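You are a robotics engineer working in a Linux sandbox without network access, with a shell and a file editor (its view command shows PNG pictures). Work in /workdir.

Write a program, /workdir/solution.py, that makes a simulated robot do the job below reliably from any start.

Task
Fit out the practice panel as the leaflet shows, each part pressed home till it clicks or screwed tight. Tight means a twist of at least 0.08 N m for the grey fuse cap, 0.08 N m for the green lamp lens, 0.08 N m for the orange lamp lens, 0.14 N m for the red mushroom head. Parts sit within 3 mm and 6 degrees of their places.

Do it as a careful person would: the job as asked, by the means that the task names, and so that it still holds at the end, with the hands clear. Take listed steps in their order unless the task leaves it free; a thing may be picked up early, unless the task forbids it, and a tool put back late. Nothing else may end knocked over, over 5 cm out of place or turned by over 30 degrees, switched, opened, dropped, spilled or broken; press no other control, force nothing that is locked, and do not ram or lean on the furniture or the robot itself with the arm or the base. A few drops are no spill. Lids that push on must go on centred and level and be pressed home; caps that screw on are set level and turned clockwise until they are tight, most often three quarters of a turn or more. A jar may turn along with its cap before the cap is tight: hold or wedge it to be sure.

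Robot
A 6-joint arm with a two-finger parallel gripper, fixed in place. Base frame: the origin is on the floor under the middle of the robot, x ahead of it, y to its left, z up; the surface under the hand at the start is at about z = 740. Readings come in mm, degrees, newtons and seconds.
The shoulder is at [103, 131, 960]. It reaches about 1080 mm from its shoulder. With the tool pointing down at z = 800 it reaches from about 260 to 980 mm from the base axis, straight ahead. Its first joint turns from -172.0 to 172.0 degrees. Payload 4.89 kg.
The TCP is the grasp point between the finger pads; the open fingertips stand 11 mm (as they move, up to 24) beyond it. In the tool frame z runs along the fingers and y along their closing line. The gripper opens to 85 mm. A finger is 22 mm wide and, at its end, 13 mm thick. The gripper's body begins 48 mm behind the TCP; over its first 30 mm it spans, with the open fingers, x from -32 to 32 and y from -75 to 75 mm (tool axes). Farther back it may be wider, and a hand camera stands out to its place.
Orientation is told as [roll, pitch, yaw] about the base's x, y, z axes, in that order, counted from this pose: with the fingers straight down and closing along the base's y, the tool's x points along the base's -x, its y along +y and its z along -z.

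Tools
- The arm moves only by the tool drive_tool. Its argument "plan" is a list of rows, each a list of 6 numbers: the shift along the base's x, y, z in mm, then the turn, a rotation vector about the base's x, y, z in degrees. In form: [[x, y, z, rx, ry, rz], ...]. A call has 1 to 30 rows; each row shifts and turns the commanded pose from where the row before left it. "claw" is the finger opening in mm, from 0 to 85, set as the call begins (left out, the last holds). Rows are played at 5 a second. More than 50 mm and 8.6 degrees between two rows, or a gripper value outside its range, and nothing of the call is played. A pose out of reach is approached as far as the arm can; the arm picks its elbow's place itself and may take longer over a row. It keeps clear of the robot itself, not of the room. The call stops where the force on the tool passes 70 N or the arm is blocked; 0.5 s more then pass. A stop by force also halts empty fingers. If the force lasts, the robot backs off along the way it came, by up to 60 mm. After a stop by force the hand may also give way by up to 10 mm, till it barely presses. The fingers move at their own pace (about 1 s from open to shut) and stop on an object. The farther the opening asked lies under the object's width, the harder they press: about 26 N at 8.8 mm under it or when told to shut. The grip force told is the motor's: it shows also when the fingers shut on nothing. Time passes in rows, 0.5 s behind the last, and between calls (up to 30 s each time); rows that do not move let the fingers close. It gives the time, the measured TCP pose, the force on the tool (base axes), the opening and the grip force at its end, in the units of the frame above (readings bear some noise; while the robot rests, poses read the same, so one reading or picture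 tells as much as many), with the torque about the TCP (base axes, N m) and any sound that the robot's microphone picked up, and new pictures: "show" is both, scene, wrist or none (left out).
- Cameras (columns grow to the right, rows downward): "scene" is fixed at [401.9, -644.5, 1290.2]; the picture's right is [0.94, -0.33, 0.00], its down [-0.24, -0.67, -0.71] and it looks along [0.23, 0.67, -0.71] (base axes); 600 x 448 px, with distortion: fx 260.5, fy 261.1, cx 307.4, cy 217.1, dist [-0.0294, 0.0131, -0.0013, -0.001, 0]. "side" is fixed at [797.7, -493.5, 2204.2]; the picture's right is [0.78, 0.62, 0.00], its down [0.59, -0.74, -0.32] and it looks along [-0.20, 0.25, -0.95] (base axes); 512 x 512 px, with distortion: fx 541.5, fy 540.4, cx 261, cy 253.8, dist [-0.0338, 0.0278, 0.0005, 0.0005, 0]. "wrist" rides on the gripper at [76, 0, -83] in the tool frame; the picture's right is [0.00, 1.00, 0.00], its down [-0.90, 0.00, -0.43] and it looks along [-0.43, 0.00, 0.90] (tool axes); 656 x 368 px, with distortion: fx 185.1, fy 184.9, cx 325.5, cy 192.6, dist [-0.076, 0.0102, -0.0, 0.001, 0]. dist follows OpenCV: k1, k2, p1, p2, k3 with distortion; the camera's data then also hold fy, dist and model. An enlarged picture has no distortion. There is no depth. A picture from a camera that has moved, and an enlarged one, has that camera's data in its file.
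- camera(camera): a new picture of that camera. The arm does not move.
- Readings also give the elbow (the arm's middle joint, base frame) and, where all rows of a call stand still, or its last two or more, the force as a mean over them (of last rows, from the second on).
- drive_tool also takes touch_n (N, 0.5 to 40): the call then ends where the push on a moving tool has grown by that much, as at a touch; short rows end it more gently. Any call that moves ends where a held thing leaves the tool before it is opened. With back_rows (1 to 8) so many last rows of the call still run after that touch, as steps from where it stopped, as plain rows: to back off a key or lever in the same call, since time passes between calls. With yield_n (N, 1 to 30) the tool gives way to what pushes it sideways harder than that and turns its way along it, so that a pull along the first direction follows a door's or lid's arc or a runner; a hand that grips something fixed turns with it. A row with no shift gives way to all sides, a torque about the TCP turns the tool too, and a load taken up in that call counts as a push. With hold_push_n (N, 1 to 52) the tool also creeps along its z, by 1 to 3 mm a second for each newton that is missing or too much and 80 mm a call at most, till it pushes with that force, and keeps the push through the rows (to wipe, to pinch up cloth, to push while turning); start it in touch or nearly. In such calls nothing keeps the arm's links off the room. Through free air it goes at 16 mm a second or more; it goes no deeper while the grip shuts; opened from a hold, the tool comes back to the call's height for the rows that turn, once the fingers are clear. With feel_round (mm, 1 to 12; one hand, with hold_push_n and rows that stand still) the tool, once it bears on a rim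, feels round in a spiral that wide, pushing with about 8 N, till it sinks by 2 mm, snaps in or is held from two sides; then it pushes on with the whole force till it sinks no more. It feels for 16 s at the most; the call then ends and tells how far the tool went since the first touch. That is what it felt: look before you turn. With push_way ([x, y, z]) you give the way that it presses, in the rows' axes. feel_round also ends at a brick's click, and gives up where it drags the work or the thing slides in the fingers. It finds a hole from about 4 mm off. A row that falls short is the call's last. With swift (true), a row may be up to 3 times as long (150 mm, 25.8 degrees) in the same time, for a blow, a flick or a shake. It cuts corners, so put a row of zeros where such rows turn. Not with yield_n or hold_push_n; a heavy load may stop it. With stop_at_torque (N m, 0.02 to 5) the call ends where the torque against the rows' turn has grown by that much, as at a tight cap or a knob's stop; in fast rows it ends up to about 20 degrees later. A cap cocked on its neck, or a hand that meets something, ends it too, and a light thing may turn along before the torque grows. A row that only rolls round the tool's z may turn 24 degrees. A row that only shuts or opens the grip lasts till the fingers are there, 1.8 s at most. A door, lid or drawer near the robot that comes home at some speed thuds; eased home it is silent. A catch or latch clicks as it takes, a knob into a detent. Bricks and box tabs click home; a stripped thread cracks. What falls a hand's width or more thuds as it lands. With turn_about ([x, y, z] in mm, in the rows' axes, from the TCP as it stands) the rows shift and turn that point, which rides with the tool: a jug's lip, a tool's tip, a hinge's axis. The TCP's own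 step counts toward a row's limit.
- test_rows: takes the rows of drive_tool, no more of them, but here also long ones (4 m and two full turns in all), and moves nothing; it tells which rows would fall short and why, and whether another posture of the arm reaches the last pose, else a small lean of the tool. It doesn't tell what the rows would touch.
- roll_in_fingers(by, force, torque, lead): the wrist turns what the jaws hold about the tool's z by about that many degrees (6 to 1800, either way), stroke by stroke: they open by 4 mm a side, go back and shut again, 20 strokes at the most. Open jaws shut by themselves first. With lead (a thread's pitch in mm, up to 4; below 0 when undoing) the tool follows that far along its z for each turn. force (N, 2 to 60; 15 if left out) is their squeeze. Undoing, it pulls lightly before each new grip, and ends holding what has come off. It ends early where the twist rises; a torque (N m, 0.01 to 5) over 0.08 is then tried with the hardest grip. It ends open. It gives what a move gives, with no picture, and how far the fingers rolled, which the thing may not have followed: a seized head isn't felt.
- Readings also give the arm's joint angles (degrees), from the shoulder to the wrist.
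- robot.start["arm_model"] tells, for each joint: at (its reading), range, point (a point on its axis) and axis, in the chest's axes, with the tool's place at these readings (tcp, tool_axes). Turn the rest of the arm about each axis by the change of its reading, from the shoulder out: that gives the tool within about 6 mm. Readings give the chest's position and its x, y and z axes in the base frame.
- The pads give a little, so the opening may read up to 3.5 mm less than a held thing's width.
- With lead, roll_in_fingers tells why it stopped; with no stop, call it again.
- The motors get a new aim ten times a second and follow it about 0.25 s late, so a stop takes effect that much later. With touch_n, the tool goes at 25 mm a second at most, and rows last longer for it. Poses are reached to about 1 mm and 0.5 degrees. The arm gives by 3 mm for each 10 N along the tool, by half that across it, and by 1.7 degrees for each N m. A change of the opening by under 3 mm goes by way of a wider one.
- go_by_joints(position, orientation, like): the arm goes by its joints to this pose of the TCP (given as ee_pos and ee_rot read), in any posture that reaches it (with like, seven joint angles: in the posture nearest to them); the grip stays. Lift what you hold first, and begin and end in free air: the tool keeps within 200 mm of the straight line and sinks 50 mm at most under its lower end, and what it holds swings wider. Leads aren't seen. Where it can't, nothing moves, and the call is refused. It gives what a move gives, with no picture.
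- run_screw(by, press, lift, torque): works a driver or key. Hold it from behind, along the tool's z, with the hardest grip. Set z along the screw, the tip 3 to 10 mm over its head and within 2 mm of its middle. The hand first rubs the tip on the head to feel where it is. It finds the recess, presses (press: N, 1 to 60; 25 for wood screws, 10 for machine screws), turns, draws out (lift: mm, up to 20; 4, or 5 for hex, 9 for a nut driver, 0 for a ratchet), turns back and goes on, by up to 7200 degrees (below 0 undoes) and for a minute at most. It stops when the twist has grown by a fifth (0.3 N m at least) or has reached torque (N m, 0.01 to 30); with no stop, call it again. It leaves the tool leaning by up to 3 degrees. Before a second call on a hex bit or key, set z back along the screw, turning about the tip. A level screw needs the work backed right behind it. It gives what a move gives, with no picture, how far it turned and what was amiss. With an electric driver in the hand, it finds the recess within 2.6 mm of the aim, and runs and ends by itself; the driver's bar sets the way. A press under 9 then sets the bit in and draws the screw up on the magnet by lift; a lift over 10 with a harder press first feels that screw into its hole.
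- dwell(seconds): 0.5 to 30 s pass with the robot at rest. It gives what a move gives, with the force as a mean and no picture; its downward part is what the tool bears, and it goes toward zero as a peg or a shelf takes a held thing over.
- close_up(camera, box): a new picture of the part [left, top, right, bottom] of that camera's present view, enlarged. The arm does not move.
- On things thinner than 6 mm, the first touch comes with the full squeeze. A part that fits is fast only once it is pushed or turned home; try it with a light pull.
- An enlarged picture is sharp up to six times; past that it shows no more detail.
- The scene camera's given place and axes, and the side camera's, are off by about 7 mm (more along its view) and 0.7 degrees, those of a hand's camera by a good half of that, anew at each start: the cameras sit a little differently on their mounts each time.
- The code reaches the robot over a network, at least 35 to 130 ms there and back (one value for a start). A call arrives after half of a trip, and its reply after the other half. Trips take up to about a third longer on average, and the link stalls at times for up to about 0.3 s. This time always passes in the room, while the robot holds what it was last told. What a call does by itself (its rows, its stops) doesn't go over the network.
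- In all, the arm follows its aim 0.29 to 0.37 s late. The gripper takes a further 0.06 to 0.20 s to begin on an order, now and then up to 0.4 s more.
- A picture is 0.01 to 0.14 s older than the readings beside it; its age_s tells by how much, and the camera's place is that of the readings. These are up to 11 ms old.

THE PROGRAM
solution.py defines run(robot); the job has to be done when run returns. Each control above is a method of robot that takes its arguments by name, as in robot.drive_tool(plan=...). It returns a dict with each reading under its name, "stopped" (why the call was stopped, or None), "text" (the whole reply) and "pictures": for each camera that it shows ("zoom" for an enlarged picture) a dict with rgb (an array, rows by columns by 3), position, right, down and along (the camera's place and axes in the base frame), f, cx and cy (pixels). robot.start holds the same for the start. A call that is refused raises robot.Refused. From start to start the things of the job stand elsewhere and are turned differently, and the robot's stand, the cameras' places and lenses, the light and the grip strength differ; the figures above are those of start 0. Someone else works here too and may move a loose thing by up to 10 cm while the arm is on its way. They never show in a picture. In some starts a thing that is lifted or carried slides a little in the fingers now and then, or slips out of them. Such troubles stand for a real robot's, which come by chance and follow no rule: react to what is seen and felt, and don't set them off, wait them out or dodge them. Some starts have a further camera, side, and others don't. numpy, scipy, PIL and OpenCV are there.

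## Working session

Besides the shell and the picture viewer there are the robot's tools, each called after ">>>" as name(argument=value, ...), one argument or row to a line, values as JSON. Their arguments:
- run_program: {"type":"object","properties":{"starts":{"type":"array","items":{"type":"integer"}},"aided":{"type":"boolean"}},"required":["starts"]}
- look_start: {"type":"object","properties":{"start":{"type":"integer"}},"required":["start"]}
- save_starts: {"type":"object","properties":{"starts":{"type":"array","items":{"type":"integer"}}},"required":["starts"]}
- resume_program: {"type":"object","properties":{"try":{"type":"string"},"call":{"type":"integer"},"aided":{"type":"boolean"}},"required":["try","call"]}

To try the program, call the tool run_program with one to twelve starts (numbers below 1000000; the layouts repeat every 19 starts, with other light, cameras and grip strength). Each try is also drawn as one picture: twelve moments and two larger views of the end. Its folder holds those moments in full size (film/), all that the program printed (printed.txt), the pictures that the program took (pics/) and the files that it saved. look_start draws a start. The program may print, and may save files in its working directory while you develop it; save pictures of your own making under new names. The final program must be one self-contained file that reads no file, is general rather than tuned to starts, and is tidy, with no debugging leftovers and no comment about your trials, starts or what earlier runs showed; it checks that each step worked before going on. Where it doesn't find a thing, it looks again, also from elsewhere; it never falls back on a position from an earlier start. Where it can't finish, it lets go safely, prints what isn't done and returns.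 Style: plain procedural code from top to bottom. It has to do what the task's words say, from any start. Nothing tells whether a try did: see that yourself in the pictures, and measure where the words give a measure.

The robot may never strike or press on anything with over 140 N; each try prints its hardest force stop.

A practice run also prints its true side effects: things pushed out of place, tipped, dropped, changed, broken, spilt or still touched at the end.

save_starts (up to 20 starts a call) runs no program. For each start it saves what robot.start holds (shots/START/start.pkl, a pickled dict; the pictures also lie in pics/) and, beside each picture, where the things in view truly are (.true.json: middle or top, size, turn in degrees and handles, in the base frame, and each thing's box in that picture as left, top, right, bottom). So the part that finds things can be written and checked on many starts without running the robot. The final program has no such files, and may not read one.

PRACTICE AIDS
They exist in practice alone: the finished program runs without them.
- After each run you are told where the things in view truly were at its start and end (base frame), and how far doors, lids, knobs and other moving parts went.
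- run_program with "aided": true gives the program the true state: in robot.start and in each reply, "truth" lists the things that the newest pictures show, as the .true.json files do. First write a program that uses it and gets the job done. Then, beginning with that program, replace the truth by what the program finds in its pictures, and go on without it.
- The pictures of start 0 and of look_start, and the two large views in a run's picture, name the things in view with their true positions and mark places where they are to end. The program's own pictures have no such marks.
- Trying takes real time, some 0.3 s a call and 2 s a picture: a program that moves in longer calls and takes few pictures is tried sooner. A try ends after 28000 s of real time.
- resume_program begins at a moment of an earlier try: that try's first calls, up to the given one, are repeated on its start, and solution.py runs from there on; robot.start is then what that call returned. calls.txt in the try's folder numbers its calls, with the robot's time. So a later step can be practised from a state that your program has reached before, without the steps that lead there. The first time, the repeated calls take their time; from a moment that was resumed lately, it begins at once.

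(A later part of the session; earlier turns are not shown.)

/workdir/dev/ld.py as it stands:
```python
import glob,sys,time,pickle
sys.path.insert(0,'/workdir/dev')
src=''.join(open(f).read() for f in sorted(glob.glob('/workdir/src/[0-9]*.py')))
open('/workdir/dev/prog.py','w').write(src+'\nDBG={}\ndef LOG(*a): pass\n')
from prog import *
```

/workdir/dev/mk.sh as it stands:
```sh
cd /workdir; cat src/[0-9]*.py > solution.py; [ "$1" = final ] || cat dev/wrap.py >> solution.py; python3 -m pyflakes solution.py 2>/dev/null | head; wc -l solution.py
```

```bash
cd /workdir; cat src/6_*.py src/7_*.py
```

```text
# ---------------------------------------------------------------- finding the parts

def resting(kind, side):
    """The part's pose when it lies on this side, its middle over the origin."""
    model = MODELS[kind]
    up = -np.array(side, float)
    pose = inverse(frame(model["middle"], np.array([1.0, 0, 0]) if abs(up[0]) < 0.5 else UP, up))
    return shift(z=-apply(pose, model["corners"])[:, 2].min()) @ pose


def headings(kind, side, step):
    """The turns about the vertical that need trying, so close that no corner moves more than step mm."""
    period = 360
    if abs(side[2]) == 1:
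        period = 360 / PARTS[kind]["turns"] if PARTS[kind]["turns"] else 1
    radius = np.linalg.norm(apply(resting(kind, side), MODELS[kind]["corners"])[:, :2], axis=1).max()
    return np.linspace(0, period, math.ceil(math.radians(period) * radius / step), endpoint=False)


def middle_of(thing):
    return apply(thing["pose"], MODELS[thing["kind"]]["middle"])


def ground_under(world, point):
    """The height of the bench, the tray or the panel's face under the point."""
    for thing in world["things"]:
        if thing["kind"] in ("panel", "tray") and thing["pose"] is not None:
            box = SHAPES[thing["kind"]][0][1]
            if (abs(apply(inverse(thing["pose"]), point) - box.mean(0))[:2] < np.ptp(box, axis=0)[:2] / 2).all():
                return world["bench"] + box[:, 2].max()
    return world["bench"]


def spots_for(world, kind, views, known, grounds):
    """Places on the bench, or on the things named as grounds, where patches of the part's colour show."""
    colour, least = PARTS[kind]["colour"], PARTS[kind]["patch"]
    spots, rise = [], min(MODELS[kind]["middle"][2] * 1.3, 35)
    heights = [0] + [SHAPES[name][0][1][:, 2].max() for name in grounds]
    for view in views:
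        near_bench = cv2.blur(colour_map(view, "bench"), (2 * least + 70,) * 2) > 0.06
        explained = covered(view, known, colour, 2) | covered(view, [t for t in known if t["kind"] not in grounds], rim=2)
        for middle, height in itertools.product(patches(view, colour, least, explained), heights):
            spot = point_at(view, middle, world["bench"] + height + rise) - rise * UP
            if abs(ground_under(world, spot) - spot[2]) < 1 and (height or near_bench[int(middle[1]), int(middle[0])]):
                if all(length(spot - other) > 6 + length(MODELS[kind]["size"]) / 10 for other in spots):
                    spots.append(spot)

    def shows_colour(view, spot):
        u, v = pixel(view, spot + rise * UP).round().astype(int)
        reach = 4 + least // 3
        return (colour_map(view, colour)[max(v - reach, 0):v + reach, max(u - reach, 0):u + reach] > 0.5).mean() > 0.15

    return [spot for spot in spots if np.mean([shows_colour(view, spot) for view in showing(views, spot + rise * UP, 4, 4)] or 0) >= 0.5]


def showing(views, point, margin, most):
    """The views that have the point well inside, those with the most room round it first."""
    def room(view):
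        return min(*pixel(view, point), *(view["rgb"].shape[1::-1] - pixel(view, point))) * view["grain"]

    return sorted((view for view in views if room(view) > margin), key=room, reverse=True)[:most]


def rating(kind, pose, views, known):
    """How well a pose explains coarse views, from 0 to 1: by its edges, its colours, and its colour's ending with it."""
    thing, colour, scores = {"kind": kind, "pose": pose}, PARTS[kind]["colour"], []
    for view, edges in zip(views, fit_quality(kind, pose, views, known)):
        ring = covered(view, [thing], rim=4) & ~covered(view, [thing], rim=1.3)
        spill = ((colour_map(view, colour) > 0.55) & ring & ~covered(view, known, colour, 2)).sum() / max(ring.sum(), 1)
        scores.append(math.sqrt(edges * agreement(kind, pose, view, np.zeros((1, 2)))[0, 1]) * (1 - spill))
    return float(np.mean(scores))


def sunk_into(kind, pose, known):
    """Whether a part at this pose would be deep in one of the known things."""
    model = MODELS[kind]
    core = apply(pose, model["middle"] + 0.55 * (model["corners"] - model["middle"]))
    core = np.vstack([core, core.mean(0)])
    for thing in known:
        other, points = MODELS[thing["kind"]], apply(inverse(thing["pose"]), core)
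        gaps = np.linalg.norm(other["spheres"][:, :3] - points[-1], axis=1) - other["spheres"][:, 3]
        for i in np.flatnonzero(gaps < length(model["size"]) / 2):
            if ((points @ other["planes"][i][:, :3].T + other["planes"][i][:, 3]).max(1) < -1).any():
                return True
    return False


def refuted(world, kind, pose):
    """Whether a part of this kind was twice taken to lie like this, and didn't."""
    middle = middle_of({"kind": kind, "pose": pose})
    return sum(thing["kind"] == kind and length(middle_of(thing) - middle) < 4 and angle_between(thing["pose"][:3, 2], pose[:3, 2]) < 15
               for thing in world["doubted"]) > 1


def views_of(kind, spot, views, known):
    """Up to three views in which nothing known hides a part at this spot."""
    middle = spot + MODELS[kind]["middle"]
    return [view for view in showing(views, middle, 8, 6) if not hidden_by(known, middle[None], view)[0]][:3]


def lying_near(kind, side, spot, views, grain):
    """The two best (score, pose) for the part lying on this side near the spot."""
    rest = resting(kind, side)
    poses = [shift(*spot) @ turn("z", yaw) @ rest for yaw in headings(kind, side, 3.5 * grain)]
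    return search(kind, poses, [coarse(view, grain) for view in views], 9 + length(MODELS[kind]["size"]) / 5, 2 * grain)[:2]


def match_at(world, kind, spot, views, known):
    """The best (rating, pose) for the part near a spot, on whichever side it lies."""
    grain = 0.9 if length(MODELS[kind]["size"]) < 70 else 1.6
    rough, fine = [coarse(view, grain) for view in views], [coarse(view, 0.6) for view in views]
    found = []
    for side in PARTS[kind]["rests"]:
        favour = (1.0 if side == DOWN else 0.95) * (1.0 if len(views) > 1 else 0.85)
        found += [(score * favour, favour, pose) for score, pose in lying_near(kind, side, spot, views, grain)]
    found = [entry for entry in found if not sunk_into(kind, entry[2], known) and not refuted(world, kind, entry[2])]
    found.sort(key=lambda entry: -entry[0])
    best = (0.0, None)
    for score, favour, pose in found[:4]:
        if score > max(0.33, 0.88 * found[0][0]):
            pose = shift(z=ground_under(world, apply(pose, MODELS[kind]["middle"])) - spot[2]) @ pose
            pose = refine(kind, refine(kind, pose, rough, LEVEL, (3,)), fine, LEVEL, (3, 2), known)
            best = max(best, (favour * rating(kind, pose, fine, known), pose), key=lambda entry: entry[0])
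    return best


def find_parts(world, views, wanted, grounds=("tray",)):
    """Gives each of the wanted things that the views show its pose: big things first, and sure matches before unsure ones."""
    matches = []

    def missing(kind):
        return [thing for thing in wanted if thing["kind"] == kind and thing["pose"] is None]

    def accept(least):
        for score, kind, pose in sorted(matches, key=lambda match: -match[0]):
            if score > least and missing(kind) and not sunk_into(kind, pose, placed_things(world)):
                missing(kind)[0].update(pose=pose, score=score)

    for kind in filter(missing, PARTS):
        known = placed_things(world)
        spots = spots_for(world, kind, [coarse(view, 0.9) for view in views], known, grounds)
        seen = [(spot, views_of(kind, spot, views, known)) for spot in spots]
        seen = sorted((entry for entry in seen if entry[1]), key=lambda entry: -lying_near(kind, DOWN, *entry, 1.6)[0][0])
        for spot, its_views in seen:
            if missing(kind):
                score, pose = match_at(world, kind, spot, its_views, placed_things(world))
                matches.append((score, kind, pose))
                accept(0.6)
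    accept(0.45)
    return matches


def find_leaflet(world, views):
    """The leaflet's pose, looked for behind the panel."""
    panel, rough = world["panel"]["pose"], [coarse(view, 2.5) for view in views]
    poses = [panel @ shift(x, y) @ turn("z", yaw) for x in range(160, 340, 40) for y in range(-160, 170, 40) for yaw in range(-24, 25, 2)]
    score, pose = search("leaflet", poses, rough, 20, 4)[0]
    return refine("leaflet", pose, rough, LEVEL, (4, 2)) if score > 0.45 else None


def look_round(world, point, distance, width, turned=0):
    """Pictures of the point from three sides."""
    toward = heading_of(world["shoulder"] - point) + turned
    return [view for aside in (-100, 0, 100) for view in look(world, point, side_of(toward + aside, 30), distance, width)]


def loose_parts(world):
    return [thing for thing in world["things"] if thing["kind"] in PARTS and thing["kind"] != "tray" and not thing["fitted"]]


def drop_stale(world, views):
    """Forgets the places of the loose parts that the views show to be gone."""
    for thing in loose_parts(world):
        if thing["pose"] is not None:
            others = placed_things(world, thing)
            seen = views_of(thing["kind"], middle_of(thing) - MODELS[thing["kind"]]["middle"], views, others)
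            if len(seen) > 1 and measure(world, thing, [coarse(view, 0.6) for view in seen], LEVEL)[0] < 0.3:
                LOG('stale', thing['kind'])
                thing.update(last_seen=middle_of(thing), pose=None)


def search_for(world, thing):
    """Looks for a part round where it was last seen, then all over the bench, each time from other sides."""
    while thing["pose"] is None and thing["searches"]:
        for whole_bench in (False, True):
            if thing["pose"] is None and (whole_bench or thing["last_seen"] is not None):
                if whole_bench:
                    views = survey_views(world, 14 + 24 * (thing["searches"] % 2))
                    thing["searches"] -= 1
                else:
                    views = look_round(world, np.r_[thing["last_seen"][:2], world["bench"] + 20], 340, 480, 50 * (thing["searches"] % 2))
                drop_stale(world, views)
                M = find_parts(world, views, [other for other in loose_parts(world) if other["pose"] is None], ("tray", "panel"))
                LOG('search', whole_bench, [(m[0], m[1]) for m in M], None if thing['pose'] is None else (middle_of(thing), thing['pose'][2, :3]))


def measure(world, thing, views, freedom):
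    """Fits the part's pose to close views, as (how well they agree with it, pose)."""
    kind, pose, others = thing["kind"], thing["pose"], placed_things(world, thing)
    for grain, reaches in ((0.9, (3,)), (0.45, (3,)), (0.22, (3, 2))):
        pose = refine(kind, pose, [coarse(view, grain) for view in views], freedom, reaches, others)
    return rating(kind, pose, [coarse(view, 0.45) for view in views], others), pose


# ---------------------------------------------------------------- choosing a grasp
# A grasp holds the tool's pose in the part's axes ("tool"), the part's pose in the shut hand ("grip"), the width that
# the fingers meet ("span") and close on ("width"), their opening before, and for a part to be put down its "rest".

def spins(kind):
    """The turns about a part's axis at which the fingers can close on it, as (turn, width, rank)."""
    part = PARTS[kind]
    return [(spin + more, width, rank) for rank, (spin, width) in enumerate(part["widths"].items())
            for more in range(0, 360, 180 if part["turns"] else 15)]


def over_ground(world, tool, boxes):
    """Whether the fingers just clear the bench and the rest of the hand does so well."""
    heights = height_over_bench(world, tool, boxes)
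    return heights[0] > 0.7 and heights[1:].min() > 5


def room_to_grip(world, tool, width, points):
    """The best opening to come in with at this pose of the tool, and a mark from 0 to 8 for the room that it leaves."""
    best = (None, 0.0)
    if reachable(world, tool) and reachable(world, shift(*unit(UP - tool[:3, 2]) * 45) @ tool):
        for play in (6.0, 3.5):
            boxes = hand_boxes(width + 2 * play, width)
            room = min(clearance(world, tool, boxes, points), play + 2)
            if room > max(best[1], 1.5) and over_ground(world, tool, boxes):
                best = (width + 2 * play, room)
    return best


def best_seat(world, kind, seat, tool, width, points):
    """Of the turns of the seat that are all the same for this part, the one that leaves the hand most room, as (room, pose)."""
    boxes = hand_boxes(width + 8, width)
    poses = [seat @ turn("z", yaw) for yaw in range(0, 360, 360 // (PARTS[kind]["turns"] or 24))]
    options = [(min(clearance(world, pose @ tool, boxes, points), 6) - abs(roll_of(world, pose @ tool)) / 1000, pose)
               for pose in poses if reachable(world, pose @ tool)]
    return max(options, key=lambda option: option[0], default=(-100, None))


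def upright(pose):
    return angle_between(pose[:3, 2], UP) < 20


def plan_direct(world, thing, seat):
    """The best grasp along the part's axis with which it can also be fitted; None if there is none."""
    kind, points, options = thing["kind"], obstacles(world, thing), []
    for (spin, width, rank), (place, tips) in itertools.product(spins(kind), enumerate(PARTS[kind]["tips"])):
        tool = turn("z", spin) @ shift(z=tips + fingertip(width)) @ turn("y", 180)
        opening, room = room_to_grip(world, thing["pose"] @ tool, width, points)
        if opening and upright(thing["pose"]):
            cost = 3 * rank + 2 * place - room + abs(roll_of(world, thing["pose"] @ tool)) / 200
            options.append((cost, {"tool": tool, "grip": inverse(tool), "span": width, "width": width, "opening": opening}))
    for _, grasp in sorted(options, key=lambda option: option[0]):
        if best_seat(world, kind, seat, grasp["tool"], grasp["width"], points)[0] > 0.5:
            return grasp
    return None


def free_spots(world, thing):
    """Places in easy reach where nothing stands, the roomy and near ones first."""
    points = obstacles(world, thing)[::3, :2]
    spots = []
    for x, y in itertools.product(range(-200, 1000, 25), range(-800, 1000, 25)):
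        spot = np.array([x, y, world["bench"]])
        if 380 < length((spot - world["shoulder"])[:2]) < 830 and (world["area"] @ (x, y, 1)).max() < -10:
            room = np.linalg.norm(points - spot[:2], axis=1).min()
            if room > 35:
                spots.append((length(spot - world["panel"]["pose"][:3, 3]) / 25 - min(room, 100), spot))
    return [spot for _, spot in sorted(spots, key=lambda entry: entry[0])]


def plan_set_down(world, thing, rest, grip, width):
    """A pose on a free spot where the part, so gripped, can be put down on this rest; None if there is none."""
    points, boxes, tool = obstacles(world, thing), laden_boxes(thing["kind"], grip, width + 12), inverse(grip)
    for wanted, spot in itertools.product((20, 6), free_spots(world, thing)[:60:3]):
        options = []
        for yaw in range(0, 360, 20):
            pose = shift(*spot) @ turn("z", yaw) @ rest
            hand = pose @ tool
            ends = apply(pose, MODELS[thing["kind"]]["corners"])
            if reachable(world, hand) and (np.c_[ends[:, :2], np.ones(len(ends))] @ world["area"].T).max() < 20:
                outward = (hand[:3, 2] - pose[:3, 2]) @ unit((spot - world["shoulder"]) * (1, 1, 0))
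                options.append((abs(roll_of(world, hand)) / 180 - outward, pose))
        for _, pose in sorted(options, key=lambda option: option[0]):
            if clearance(world, pose @ tool, boxes, points) > wanted:
                return pose
    return None


def slanted_tools(world, kind, base, width, poses):
    """The tool's poses near this one on a part that clear the ground at each of its poses, as (hold, pose), the firmest first."""
    bites = itertools.product((12, 9, 6, 4, 2.5), (0, 3, -3, 6, -6, 8.5, -8.5))
    tools = [(min(bite, 11 - abs(aside)), base @ shift(aside, 0, bite - fingertip(width))) for bite, aside in bites]
    boxes = hand_boxes(width + 12, width)
    return [(hold, tool) for hold, tool in sorted(tools, key=lambda entry: -entry[0])
            if all(over_ground(world, pose @ tool, boxes) for pose in poses)]


def shift_grasps(world, thing, side, skew):
    """The grasps, as (cost, grasp), that take the part askew by so many degrees and can put it down on this side."""
    kind, pose, points, options = thing["kind"], thing["pose"], obstacles(world, thing), []
    part, middle = PARTS[kind], middle_of(thing)
    askew = inverse(pose) @ shift(*middle) @ turn("z", skew) @ shift(*-middle) @ pose
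    for (spin, width, rank), lean, along in itertools.product(spins(kind), range(-180, 180, 10), part.get("along", (0,))):
        rest = resting(kind, apply(turn("z", spin), side))
        base = shift(0, along, part["waist"]) @ turn("z", spin) @ turn("y", 180 + lean)
        slants = [angle_between((lie @ base)[:3, 2], -UP) for lie in (pose, rest)]
        if max(slants) < 68 and not (skew and np.ptp(slants) > 10):
            span = np.ptp(apply(inverse(askew @ base), MODELS[kind]["corners"])[:, 1]) if skew else width
            for hold, tool in slanted_tools(world, kind, base, width, [pose, shift(z=world["bench"]) @ rest])[::2]:
                opening, room = room_to_grip(world, pose @ askew @ tool, span, points)
                if opening:
                    grasp = {"tool": askew @ tool, "grip": inverse(tool), "span": span, "width": width, "opening": opening, "rest": rest}
                    options.append((max(slants) / 8 + abs(along) / 25 + rank - room - hold, grasp))
                    break
    return options


def plan_shift(world, thing):
    """A grasp with which a part can be stood on a free spot, or else laid there ready for that; None if there is none."""
    sides = (DOWN,) if upright(thing["pose"]) else (DOWN, ON_END)
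    skews = (0,) if "along" in PARTS[thing["kind"]] else (0, 14, -14, 26, -26)
    for skew, side in itertools.product(skews, sides):
        for _, grasp in sorted(shift_grasps(world, thing, side, skew), key=lambda option: option[0])[:6]:
            if plan_set_down(world, thing, grasp["rest"], grasp["grip"], grasp["width"]) is not None:
                return grasp
    return None


def squared(thing):
    """A round part's pose spun so that its y is level, and any part's tilt dropped if it is within the error of measuring."""
    pose = thing["pose"]
    if not PARTS[thing["kind"]]["turns"]:
        pose = frame(pose[:3, 3], np.array([1.0, 0, 0]) if abs(pose[2, 2]) > 0.99 else -UP, pose[:3, 2])
    if angle_between(pose[:3, 2], UP) < 3:
        pose = shift(*middle_of(thing)) @ frame((0, 0, 0), pose[:3, 0], UP) @ shift(*-MODELS[thing["kind"]]["middle"])
    return pose


# ---------------------------------------------------------------- picking up and putting down

def lose_track(world, thing, why):
    """Forgets where a part was taken to be, and gives up the present try."""
    world["doubted"].append(dict(thing))
    thing.update(last_seen=middle_of(thing), pose=None)
    raise RuntimeError(why)


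def pick_up(world, thing, grasp):
    """Comes over the part, measures it once more, grips it and lifts it."""
    kind, before = thing["kind"], thing["pose"]
    tool = before @ grasp["tool"]
    hover = stand_off(world, tool, -tool[:3, 2], hand_boxes(grasp["opening"]), obstacles(world))
    if hover is None:
        lose_track(world, thing, "the hand can't get over it")
    travel(world, hover, claw=grasp["opening"])
    quality, pose = measure(world, thing, [close_look(world, kind, before)], LEVEL if PARTS[kind]["turns"] or abs(before[2, 2]) < 0.99 else LEVEL[:2])
    LOG('hover', quality, difference(before, pose))
    if quality < 0.5:
        lose_track(world, thing, "it isn't where it was seen")
    thing["pose"], tool = pose, pose @ grasp["tool"]
    glide(world, tool @ shift(z=-length((hover - tool)[:3, 3])))
    if glide(world, tool, touch_n=6):
        lose_track(world, thing, "the fingers met something on their way down")
    settle(world, tool)
    reading = drive(world, [STILL] * 2, claw=0)
    LOG('gripped', reading["gripper_width"], reading["finger_force"], reading["force"], difference(tool, hand_pose(world)))
    if not grasp["width"] - 4 < reading["gripper_width"] < grasp["span"] + 2.5:
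        drive(world, [STILL] * 2, claw=grasp["opening"])
        lose_track(world, thing, "the fingers didn't close on it as they should")
    grip = centred(kind, inverse(hand_pose(world)) @ pose, grasp["grip"])
    world["held"], thing["pose"] = {"thing": thing, "grip": grip, "width": grasp["width"], "planned": grasp["grip"]}, None
    lifted = stand_off(world, hand_pose(world), unit(UP - tool[:3, 2]), moving_boxes(world), obstacles(world))
    glide(world, shift(z=40) @ hand_pose(world) if lifted is None else lifted, step=25)


def centred(kind, grip, planned):
    """Where a part sits in the hand once the closing fingers have squared and centred it."""
    result = moved(planned, np.array([0, 0, 0, 0, difference(planned, grip)[4], 0]))
    middle = MODELS[kind]["middle"]
    return shift(*(apply(grip, middle) - apply(result, middle)) * (1, 0, 1)) @ result


def best_fit(kind, guesses, view, freedom, screens):
    """The best (quality, pose) that the likeliest of the guesses can be refined to."""
    rough, fine = [coarse(view, 0.6)], [coarse(view, 0.3)]
    guesses = sorted(guesses, key=lambda guess: -agreement(kind, guess, rough[0], np.zeros((1, 2))).prod())
    poses = [refine(kind, refine(kind, guess, rough, freedom, (3,), screens), fine, freedom, (3, 2), screens) for guess in guesses[:3]]
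    return max(((fit_quality(kind, pose, fine, screens)[0], pose) for pose in poses), key=lambda entry: entry[0])


def check_grip(world):
    """Measures how far the held part has slid up or down in the fingers; tells whether it still sits square in them."""
    held, hand, screens = world["held"], hand_pose(world), [world["panel"]]
    kind, pose = held["thing"]["kind"], hand @ held["grip"]
    view = close_look(world, kind, pose)
    DBG['views'][-1]["held"] = kind, pose
    slides = [shift(z=z) @ pose for z in (0, *np.arange(-15, 15.1, 1.5))]
    quality, slid = best_fit(kind, slides, view, ANY_WAY[[2]], screens)
    q0 = fit_quality(kind, pose, [coarse(view, 0.3)], screens)[0]
    if quality > q0 + 0.04:
        held["grip"] = inverse(hand) @ slid
    turns = [hand @ shift(x) @ turn("y", tilt) @ inverse(hand) @ slide for slide in slides[1::2] for x in (-4, 0, 4) for tilt in range(-24, 25, 8)]
    freedom = np.array([np.r_[hand[:3, 0], 0, 0, 0], np.r_[hand[:3, 2], 0, 0, 0], np.r_[0, 0, 0, hand[:3, 1]]])
    free_quality, turned = best_fit(kind, turns, view, freedom, screens)
    LOG('grip', view['n'], q0, quality, (slid - pose)[2, 3], free_quality, difference(inverse(hand) @ pose, inverse(hand) @ turned)[[0, 2, 4]], world["reading"]["gripper_width"])
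    if free_quality < quality + 0.16:
        return True
    held["grip"] = inverse(hand) @ turned
    return False


def withdraw(world):
    hand = hand_pose(world)
    clear = stand_off(world, hand, -hand[:3, 2], hand_boxes(world["opening"]), obstacles(world))
    glide(world, hand @ shift(z=-45) if clear is None else clear)


def release(world, pose, opening):
    """Lets the held part go where it is, at this pose, and draws the hand back."""
    held = world["held"]
    world["held"], held["thing"]["pose"] = None, pose
    drive(world, [STILL] * 2, claw=opening)
    withdraw(world)


def set_down(world, rest):
    """Puts the held part down on a free spot, on this rest."""
    held = world["held"]
    pose = plan_set_down(world, held["thing"], rest, held["grip"], held["width"])
    over = None if pose is None else stand_off(world, pose @ inverse(held["grip"]), UP, moving_boxes(world), obstacles(world))
    if over is None:
        raise RuntimeError("there is no room to put it down")
    travel(world, over)
    check_grip(world)
    tool = pose @ inverse(held["grip"])
    glide(world, shift(z=16) @ tool)
    glide(world, shift(z=-5) @ tool, step=1.5, touch_n=2)
    LOG('down', world['reading']['force'], difference(tool, hand_pose(world)))
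    release(world, shift(*(hand_pose(world) - tool)[:2, 3]) @ pose, world["reading"]["gripper_width"] + 12)
```

```bash
cd /workdir; cat src/8_*.py src/9_*.py; ls runs; cat dev/t5.py; cat dev/truths.py; cat dev/v.py; cat dev/dbg.py
```

```text
# ---------------------------------------------------------------- fitting

def clicked(reply):
    return any(word in str(reply.get("heard")) for word in ("snap", "click"))


def push_in(world, seat):
    """Brings the held part to its seat's mouth and pushes it in, feeling round if it catches; tells whether it clicked."""
    held = world["held"]
    part = PARTS[held["thing"]["kind"]]
    for afresh, feel in ((True, {"yield_n": 2}), (False, {"feel_round": 2.5}), (True, {"feel_round": 4})):
        mouth = shift(z=part["depth"] + 2.5) @ seat @ inverse(held["grip"])
        if afresh and not glide(world, mouth, touch_n=8):
            settle(world, mouth)
        reply = drive(world, [STILL] * (8 + part["depth"] // 2), hold_push_n=part["push"], **feel)
        LOG('push', feel, (hand_pose(world) @ held["grip"] - seat)[2, 3] - part.get("travel", 0), difference(mouth, hand_pose(world))[[0, 1, 3, 4, 5]], reply.get("heard"), reply["force"])
        if clicked(reply):
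            return True
        if not check_grip(world):
            break
        if (hand_pose(world) @ held["grip"] - seat)[2, 3] < part.get("travel", 0) + 2:
            return False
    raise RuntimeError("it won't go into its seat")


def press_home(world, thing):
    """Presses on the part's top with the shut fingers, harder each time; tells whether it clicked or is as low as its seat."""
    top = MODELS[thing["kind"]]["size"][2] + fingertip(10)
    drive(world, [STILL] * 2, claw=0)
    for force, along in itertools.product((36, 48), PARTS[thing["kind"]].get("along", (0,))):
        tool = frame(apply(thing["pose"], (0, along, top)), hand_pose(world)[:3, 0], -UP)
        glide(world, shift(z=(hand_pose(world) - tool)[2, 3]) @ tool)
        glide(world, shift(z=5) @ tool, touch_n=8)
        reply = drive(world, [STILL] * 14, hold_push_n=force)
        left = (hand_pose(world) - tool)[2, 3]
        LOG('press', force, along, left, reply.get("heard"), reply["force"], reply["stopped"])
        withdraw(world)
        if clicked(reply):
            return True
    return left < 0.4


def stroke_range(world, tool, width, points):
    """The first and last roll of the longest turn, 150 degrees at most, that the open hand can make at this pose."""
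    boxes, best, first = hand_boxes(width + 9, width), (0, 0), None
    for roll in range(-150, 151, 10):
        if clearance(world, rolled_pose(world, tool[:3, 3], -UP, roll), boxes, points) < 2.5:
            first = None
        else:
            first = roll if first is None else max(first, roll - 150)
            best = max(best, (first, roll), key=lambda r: (r[1] - r[0], -abs(r[0] + r[1])))
    return best


def screw_tight(world, seat, rolls):
    """Turns the held cap, which sits on its thread, stroke by stroke; tells whether it came tight at the thread's end."""
    held = world["held"]
    part, place = PARTS[held["thing"]["kind"]], (seat @ inverse(held["planned"]))[:3, 3]
    world["held"], held["thing"]["pose"] = None, seat
    whole, turned, stops = 360 * part["travel"] / part["lead"], 0.0, 0
    if length((held["grip"] - held["planned"])[:3, 3]) > 2:
        drive(world, [STILL] * 2, claw=held["width"] + 8)
    while turned < 2 * whole and stops < 3:
        if world["opening"]:
            start = rolled_pose(world, place + UP * part["travel"] * max(0, 1 - turned / whole), -UP, rolls[0])
            follow(world, stretch(world, hand_pose(world), start))
        reply = note(world, world["robot"].roll_in_fingers(by=rolls[1] - rolls[0], force=15, torque=part["torque"], lead=part["lead"]))
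        world["opening"] = reply["gripper_width"]
        turned += reply["fingers rolled"]
        LOG('roll', turned, reply.get('strokes'), roll_of(world, hand_pose(world)), hand_pose(world)[:3, 3] - place, reply["gripper_width"], reply.get("heard"), reply["stopped"])
        if reply["stopped"]:
            stops += 1
            if "torque asked for" in reply["stopped"] and turned > 0.8 * whole:
                return True
    return False


def sits_right(world, thing, seat):
    """Whether a picture shows the part in its seat."""
    kind, others = thing["kind"], placed_things(world, thing)
    view = close_look(world, kind, seat)
    freedom = np.vstack([ANY_WAY[2], np.r_[view["hand"][:3, 1], 0, 0, 0]])
    quality, pose = best_fit(kind, [seat], view, freedom, others)
    LOG('seated', view['n'], quality, (pose - seat)[:3, 3])
    return quality > 0.4 and length((pose - seat)[:3, 3]) < 3


def fit_held_part(world, seat):
    """Carries the held part to its seat and presses or screws it home."""
    held = world["held"]
    thing, width, points = held["thing"], held["width"], obstacles(world)
    part = PARTS[thing["kind"]]
    seat = best_seat(world, thing["kind"], seat, inverse(held["planned"]), width, points)[1]
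    if "lead" in part:
        rolls = stroke_range(world, seat @ inverse(held["planned"]), width, points)
        seat = frame(seat[:3, 3], (rolled_pose(world, seat[:3, 3], -UP, rolls[0]) @ held["planned"])[:3, 0], UP)
    travel(world, stand_off(world, shift(z=part["depth"] - 15) @ seat @ inverse(held["grip"]), UP, moving_boxes(world), points))
    if not check_grip(world):
        raise RuntimeError("it has turned in the fingers")
    home = push_in(world, seat)
    if "lead" in part:
        home = screw_tight(world, seat, rolls)
        withdraw(world)
    else:
        release(world, seat, width + 8)
        home = home or thing["kind"] != "fuse" and press_home(world, thing)
    seen = sits_right(world, thing, seat)
    if not (home or seen and thing["kind"] == "fuse"):
        lose_track(world, thing, "it isn't home")
    thing["fitted"] = True


# ---------------------------------------------------------------- the job

def get_to_know_the_bench(world):
    """Finds the panel and the leaflet, calibrates the camera, and finds the tray and the parts."""
    world["panel"] = add_thing(world, "panel", find_panel(world))
    panel = world["panel"]["pose"]
    leaflet = add_thing(world, "leaflet", panel @ shift(200))
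    views = look(world, apply(panel, (270, 0, 80)), side_of(heading_of(panel[:3, 0]) + 180, 25), 430, 900, -panel[:3, 0])
    DBG['over'] = _slim(views)
    m0 = world['mount']
    q = calibrate(world, calibration_views(world))
    LOG('cal', q, difference(np.eye(4), world['panel']['pose']), difference(np.eye(4), inverse(m0) @ world['mount']))
    for view in views:
        view["pose"] = view["hand"] @ world["mount"]
    leaflet["pose"] = find_leaflet(world, views)
    LOG('leaflet', difference(np.eye(4), inverse(panel) @ leaflet['pose']))
    wanted = [add_thing(world, kind, None) for kind in ["tray"] + [step[0] for step in STEPS]]
    survey = survey_views(world, 28)
    DBG['survey'] = _slim(survey)
    find_parts(world, survey, wanted)
    LOG('found', [t.get('score') for t in wanted])
    DBG['first'] = [dict(t) for t in world['things']]
    world["area"] = ConvexHull(obstacles(world)[1:, :2]).equations


def bring_to_hand(world, thing):
    """Moves a part that can't be fitted from where it lies to a free spot, or else a neighbour that is in the way."""
    gaps = [(length(middle_of(other) - middle_of(thing)), other) for other in loose_parts(world) if other["pose"] is not None]
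    for gap, other in sorted(gaps, key=lambda entry: entry[0]):
        other["pose"] = squared(other)
        grasp = plan_shift(world, other) if gap < 110 else None
        if grasp:
            LOG('shift', other['kind'], middle_of(other), other['pose'][2, :3], grasp['span'], grasp['width'], grasp['opening'], angle_between((other['pose'] @ grasp['tool'])[:3, 2], -UP))
            pick_up(world, other, grasp)
            set_down(world, grasp["rest"])
            return
    lose_track(world, thing, "the hand can't get hold of it")


def try_step(world, kind, seat):
    """Fits a part of this kind, or gets one nearer to that; tells whether it is fitted."""
    loose = [thing for thing in loose_parts(world) if thing["kind"] == kind]
    for thing in loose:
        if thing["pose"] is None and thing["searches"]:
            search_for(world, thing)
    loose = [thing for thing in loose if thing["pose"] is not None]
    if not loose:
        raise RuntimeError("it is nowhere to be seen")
    thing = min(loose, key=lambda t: length(t["pose"][:3, 3] - seat[:3, 3]))
    thing["pose"] = squared(thing)
    grasp = plan_direct(world, thing, seat)
    if grasp is None:
        bring_to_hand(world, thing)
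        return False
    LOG('grasp', kind, thing['pose'][:3, 3], grasp['width'], grasp['opening'])
    pick_up(world, thing, grasp)
    fit_held_part(world, seat)
    return True


def get_clear(world):
    """After trouble: puts down what the hand holds, on a free spot or else right below, and draws the hand back."""
    held = world["held"]
    if held:
        try:
            pose = hand_pose(world) @ held["grip"]
            glide(world, shift(z=45) @ hand_pose(world))
            set_down(world, resting(held["thing"]["kind"], min(PARTS[held["thing"]["kind"]]["rests"], key=lambda side: pose[2, :3] @ side)))
            return
        except RuntimeError as trouble:
            print(f"{held['thing']['kind']}: {trouble}")
    if world["held"]:
        world["held"], held["thing"]["last_seen"] = None, hand_pose(world)[:3, 3]
        glide(world, shift(z=world["bench"] - hand_pose(world)[2, 3]) @ hand_pose(world), step=4, touch_n=3)
        drive(world, [STILL] * 2, claw=held["width"] + 12)
    withdraw(world)


def do_step(world, kind, seat):
    """Tells whether a part of this kind could be fitted in this seat."""
    for _ in range(10):
        try:
            if try_step(world, kind, seat):
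                return True
        except RuntimeError as trouble:
            print(f"{kind}: {trouble}")
            get_clear(world)
    return False


def run(robot):
    start, lens = robot.start, robot.start["pictures"]["wrist"]
    world = {"robot": robot, "reading": start, "lens": lens, "things": [], "doubted": [], "held": None, "opening": 85.0,
             "bench": 740.0, "shoulder": np.add(start["chest position"], start["arm_model"]["point"][0])}
    world["mount"] = inverse(hand_pose(world)) @ frame(lens["position"], np.array(lens["right"]), np.array(lens["along"]))
    DBG['world'] = world
    get_to_know_the_bench(world)
    done = []
    for kind, place, needs in STEPS:
        done.append((needs is None or done[needs]) and do_step(world, kind, world["panel"]["pose"] @ shift(*place)))
    left = [step[0] for step, ok in zip(STEPS, done) if not ok]
    print("Not done: " + ", ".join(left) if left else "All parts are fitted.")
002_start0
003_start0
004_start0
005_start0
006_start0
007_start0
008_start0
009_start0
010_start0
010_start3
011_start0
011_start3
012_start0
012_start3
013_start1
013_start11
013_start2
013_start4
013_start5
013_start6
013_start8
013_start9
014_start1
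014_start11
014_start2
014_start5
014_start8
014_start9
015_start1
from dbg import *
KINDS=['power module','processor module','input module','output module','green terminal block','orange terminal block']+['relay']*3+['duct cover','fuse','fuse','fuse cap','fuse cap','mushroom head','orange lens','green lens']
def report(w,i,M):
    M=[dict(score=a,kind=b,pose=c) for a,b,c in M]
    T=true_things(i)
    def err(m):
        c=[t for t in T if t['kind']==m['kind']]
        if not c or m['pose'] is None: return -1,0
        t=min(c,key=lambda t:length(t['centre']-middle_of(m))); k=PARTS[m['kind']]['turns']
        dy=(heading_of(m['pose'][:3,0])-heading_of(t['pose'][:3,0])+180/k)%(360/k)-180/k if k else 0
        return length((t['centre']-middle_of(m))[:2]),dy if t['tilt']<5 else 99
    for k in dict.fromkeys(KINDS):
        ms=sorted([m for m in M if m['kind']==k and m['pose'] is not None],key=lambda m:-m['score'])
        good=[m for m in ms if any(t['pose'] is m['pose'] for t in w['things'])]
        bad=[m for m in ms if all(length(middle_of(m)-middle_of(g))>12 for g in good)]
        print(' ',k[:12],len([m for m in M if m['kind']==k]),['%.2f e%.1f y%.0f up%.0f'%(m['score'],*err(m),m['pose'][2,2]) for m in good],'MISSING' if len(good)<KINDS.count(k) else '',[(round(m['score'],2),*middle_of(m)[:2].round().astype(int).tolist()) for m in bad[:2]])
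if __name__=='__main__':
  for r in sys.argv[1:]:
    i=int(r.split('start')[1]); D=recal(r); w=D['world']; w['things']=w['things'][:1]; t=time.time()
    P,s=find_leaflet(w,D['over']); add_thing(w,'leaflet',P); print('leaflet',difference(np.eye(4),inverse(w['panel']['pose'])@P),s,time.time()-t)
    tr=add_thing(w,'tray',None); M=find_parts(w,D['survey'],[tr]); print('tray',[round(m['score'],2) for m in M],time.time()-t)
    M=find_parts(w,D['survey'],[add_thing(w,k,None) for k in KINDS]); print(time.time()-t); report(w,i,M)
import json,glob,math
def truth(i):
    seen={}
    for f in glob.glob(f'/workdir/shots/{i%19}/pics/*.true.json'):
        for t in json.load(open(f))['things']: seen[(t['name'],tuple(t['centre']))]=t
    return list(seen.values())
if __name__=='__main__':
  for i in range(19):
    T=truth(i); o=[]
    for t in T:
        x,y,z=t['centre']; r=math.hypot(x-60,y)
        if r>890 or r<330: o.append((t['name'],int(r),int(math.degrees(math.atan2(y,x-60))),t['yaw'],t['tilt']))
    d=min((math.dist(a['centre'][:2],b['centre'][:2]),a['name'],b['name']) for a in T for b in T if a is not b)
    print(i,o,'| closest',round(d[0]),d[1:])
from dbg import *
# usage: v.py run out cols n1 n2 ...  draws the final things over the views
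run,out,cols=sys.argv[1:4]; D=load(run); ims=[]
for a in sys.argv[4:]:
    v=D['views'][int(a.rstrip('p'))]; im=v['rgb'][...,::-1].copy()
    if 'held' in v and not a.endswith('p'):
        k,P=v['held']; E=visible_edges(MODELS[k],apply(inverse(P),v['pose'][:3,3]))
        for u in pixel(v,apply(P,E[:,:3])): cv2.circle(im,tuple(np.int32(u.round()).tolist()),1,(255,0,255),-1)
    cv2.putText(im,a,(3,14),0,.5,(0,255,255),1); ims.append(im)
mont(ims,out,int(cols))
from ld import *
from mont import mont
from truths import truth
from t1 import drawm
np.set_printoptions(suppress=True,linewidth=200,precision=2)
def load(run):
    D=pickle.load(open(f'/workdir/runs/{run}/dbg.pkl','rb'))
    pics=sorted(glob.glob(f'/workdir/runs/{run}/pics/*zoom.png'))
    def fill(o):
        if isinstance(o,dict):
            if 'n' in o and 'hand' in o:
                o['rgb']=cv2.imread(pics[o['n']])[...,::-1].copy(); o['coarse']={}
            else:
                for v in o.values(): fill(v)
        elif isinstance(o,list):
            for v in o: fill(v)
    fill(D); w=D['world']
    if 'panel' in w: w['panel']=w['things'][0]
    return D

def recal(run):
    D=load(run); w=D['world']; V=D['views']; n0=D['over'][0]['n']+1; n1=D['survey'][0]['n']; views=V[n0:n1]
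    import os
    f=f'/workdir/runs/{run}/recal.pkl'
    if not os.path.exists(f):
        w['mount']=inverse(views[0]['hand'])@views[0]['pose']; calibrate(w,views); pickle.dump((w['mount'],w['panel']['pose']),open(f,'wb'))
    w['mount'],w['panel']['pose']=pickle.load(open(f,'rb')); w['bench']=w['panel']['pose'][2,3]
    for v in V+D['survey']+D['over']: v['pose']=v['hand']@w['mount']
    return D

NAMES={'white fuse':'fuse','black power module':'power module','white processor module':'processor module','blue input module':'input module','red output module':'output module','clear relay':'relay','grey fuse cap':'fuse cap','green lamp lens':'green lens','orange lamp lens':'orange lens','red mushroom head':'mushroom head'}
def true_things(i):
    return [dict(kind=NAMES.get(t['name'],t['name']),pose=shift(*t['centre'][:2],t['foot_top_z'][0])@turn('z',t['yaw']+90),tilt=t['tilt'],centre=np.array(t['centre'])) for t in truth(i)]
def samples(kind,pose,view):
    m=MODELS[kind]; eye=apply(inverse(pose),view['pose'][:3,3]); f=m['faces']
    k=((unit(eye-f[:,:3])*f[:,3:]).sum(1)>.3)&~hidden(m,f[:,:3],eye); px=pixel(view,apply(pose,f[:,:3])); k&=in_picture(view,px)
    px=px[k].round().astype(int); return m['colours'][k],hues(view['rgb'])[px[:,1],px[:,0]]
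```

```bash
cd /workdir; ls -la runs/015_start1; tail -30 runs/015_start1/log.txt; cat runs/015_start1/printed.txt | tail; ps aux --sort=-%cpu | head -5; df -h . | tail -1; du -sh runs
```

```text
total 1612
drwxr-xr-x  3 agent agent    4096 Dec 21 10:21 .
drwxr-xr-x 31 agent agent    4096 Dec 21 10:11 ..
-rw-r--r--  1 agent agent    7721 Jan  1  1970 calls.txt
drwxr-xr-x  2 agent agent    4096 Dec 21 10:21 film
-rw-r--r--  1 agent agent 1618527 Jan  1  1970 film.png
-rw-r--r--  1 agent agent     146 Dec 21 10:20 printed.txt
-rw-r--r--  1 agent agent     332 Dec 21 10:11 solution.py
[649.5, -105.4, 832.9]
{'hold_push_n': 28} [650.4, -105.5, 823.6] [-3.7, 2.9, 27.3] snap None
{} [650.0, -106.0, 851.9] [0.2, 0.0, 1.1] None None
USER       PID %CPU %MEM    VSZ   RSS TTY      STAT START   TIME COMMAND
root        48  1.1  0.0      0     0 ?        S    07:00   2:24 [kswapd0]
root         1  0.4  0.3  67508 13312 ?        S<Ll 07:00   1:00 /process_api --firecracker-init --addr 0.0.0.0:2024 --max-ws-buffer-size 32768 --block-local-connections --log-vsock-port 5002 --control-vsock-port 5001 --listen-vsock-port 2024 --tcp-readiness-only --auth-required
root      6779  0.1  0.0      0     0 ?        I    10:26   0:00 [kdamond.0]
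/dev/vda        252G  2.0G   80G   3% /
520M	runstail: cannot open 'runs/015_start1/log.txt' for reading: No such file or directory
```

```bash
cd /workdir; sh dev/mk.sh; python3 -c "import solution"
```

```text
1614 solution.py
```

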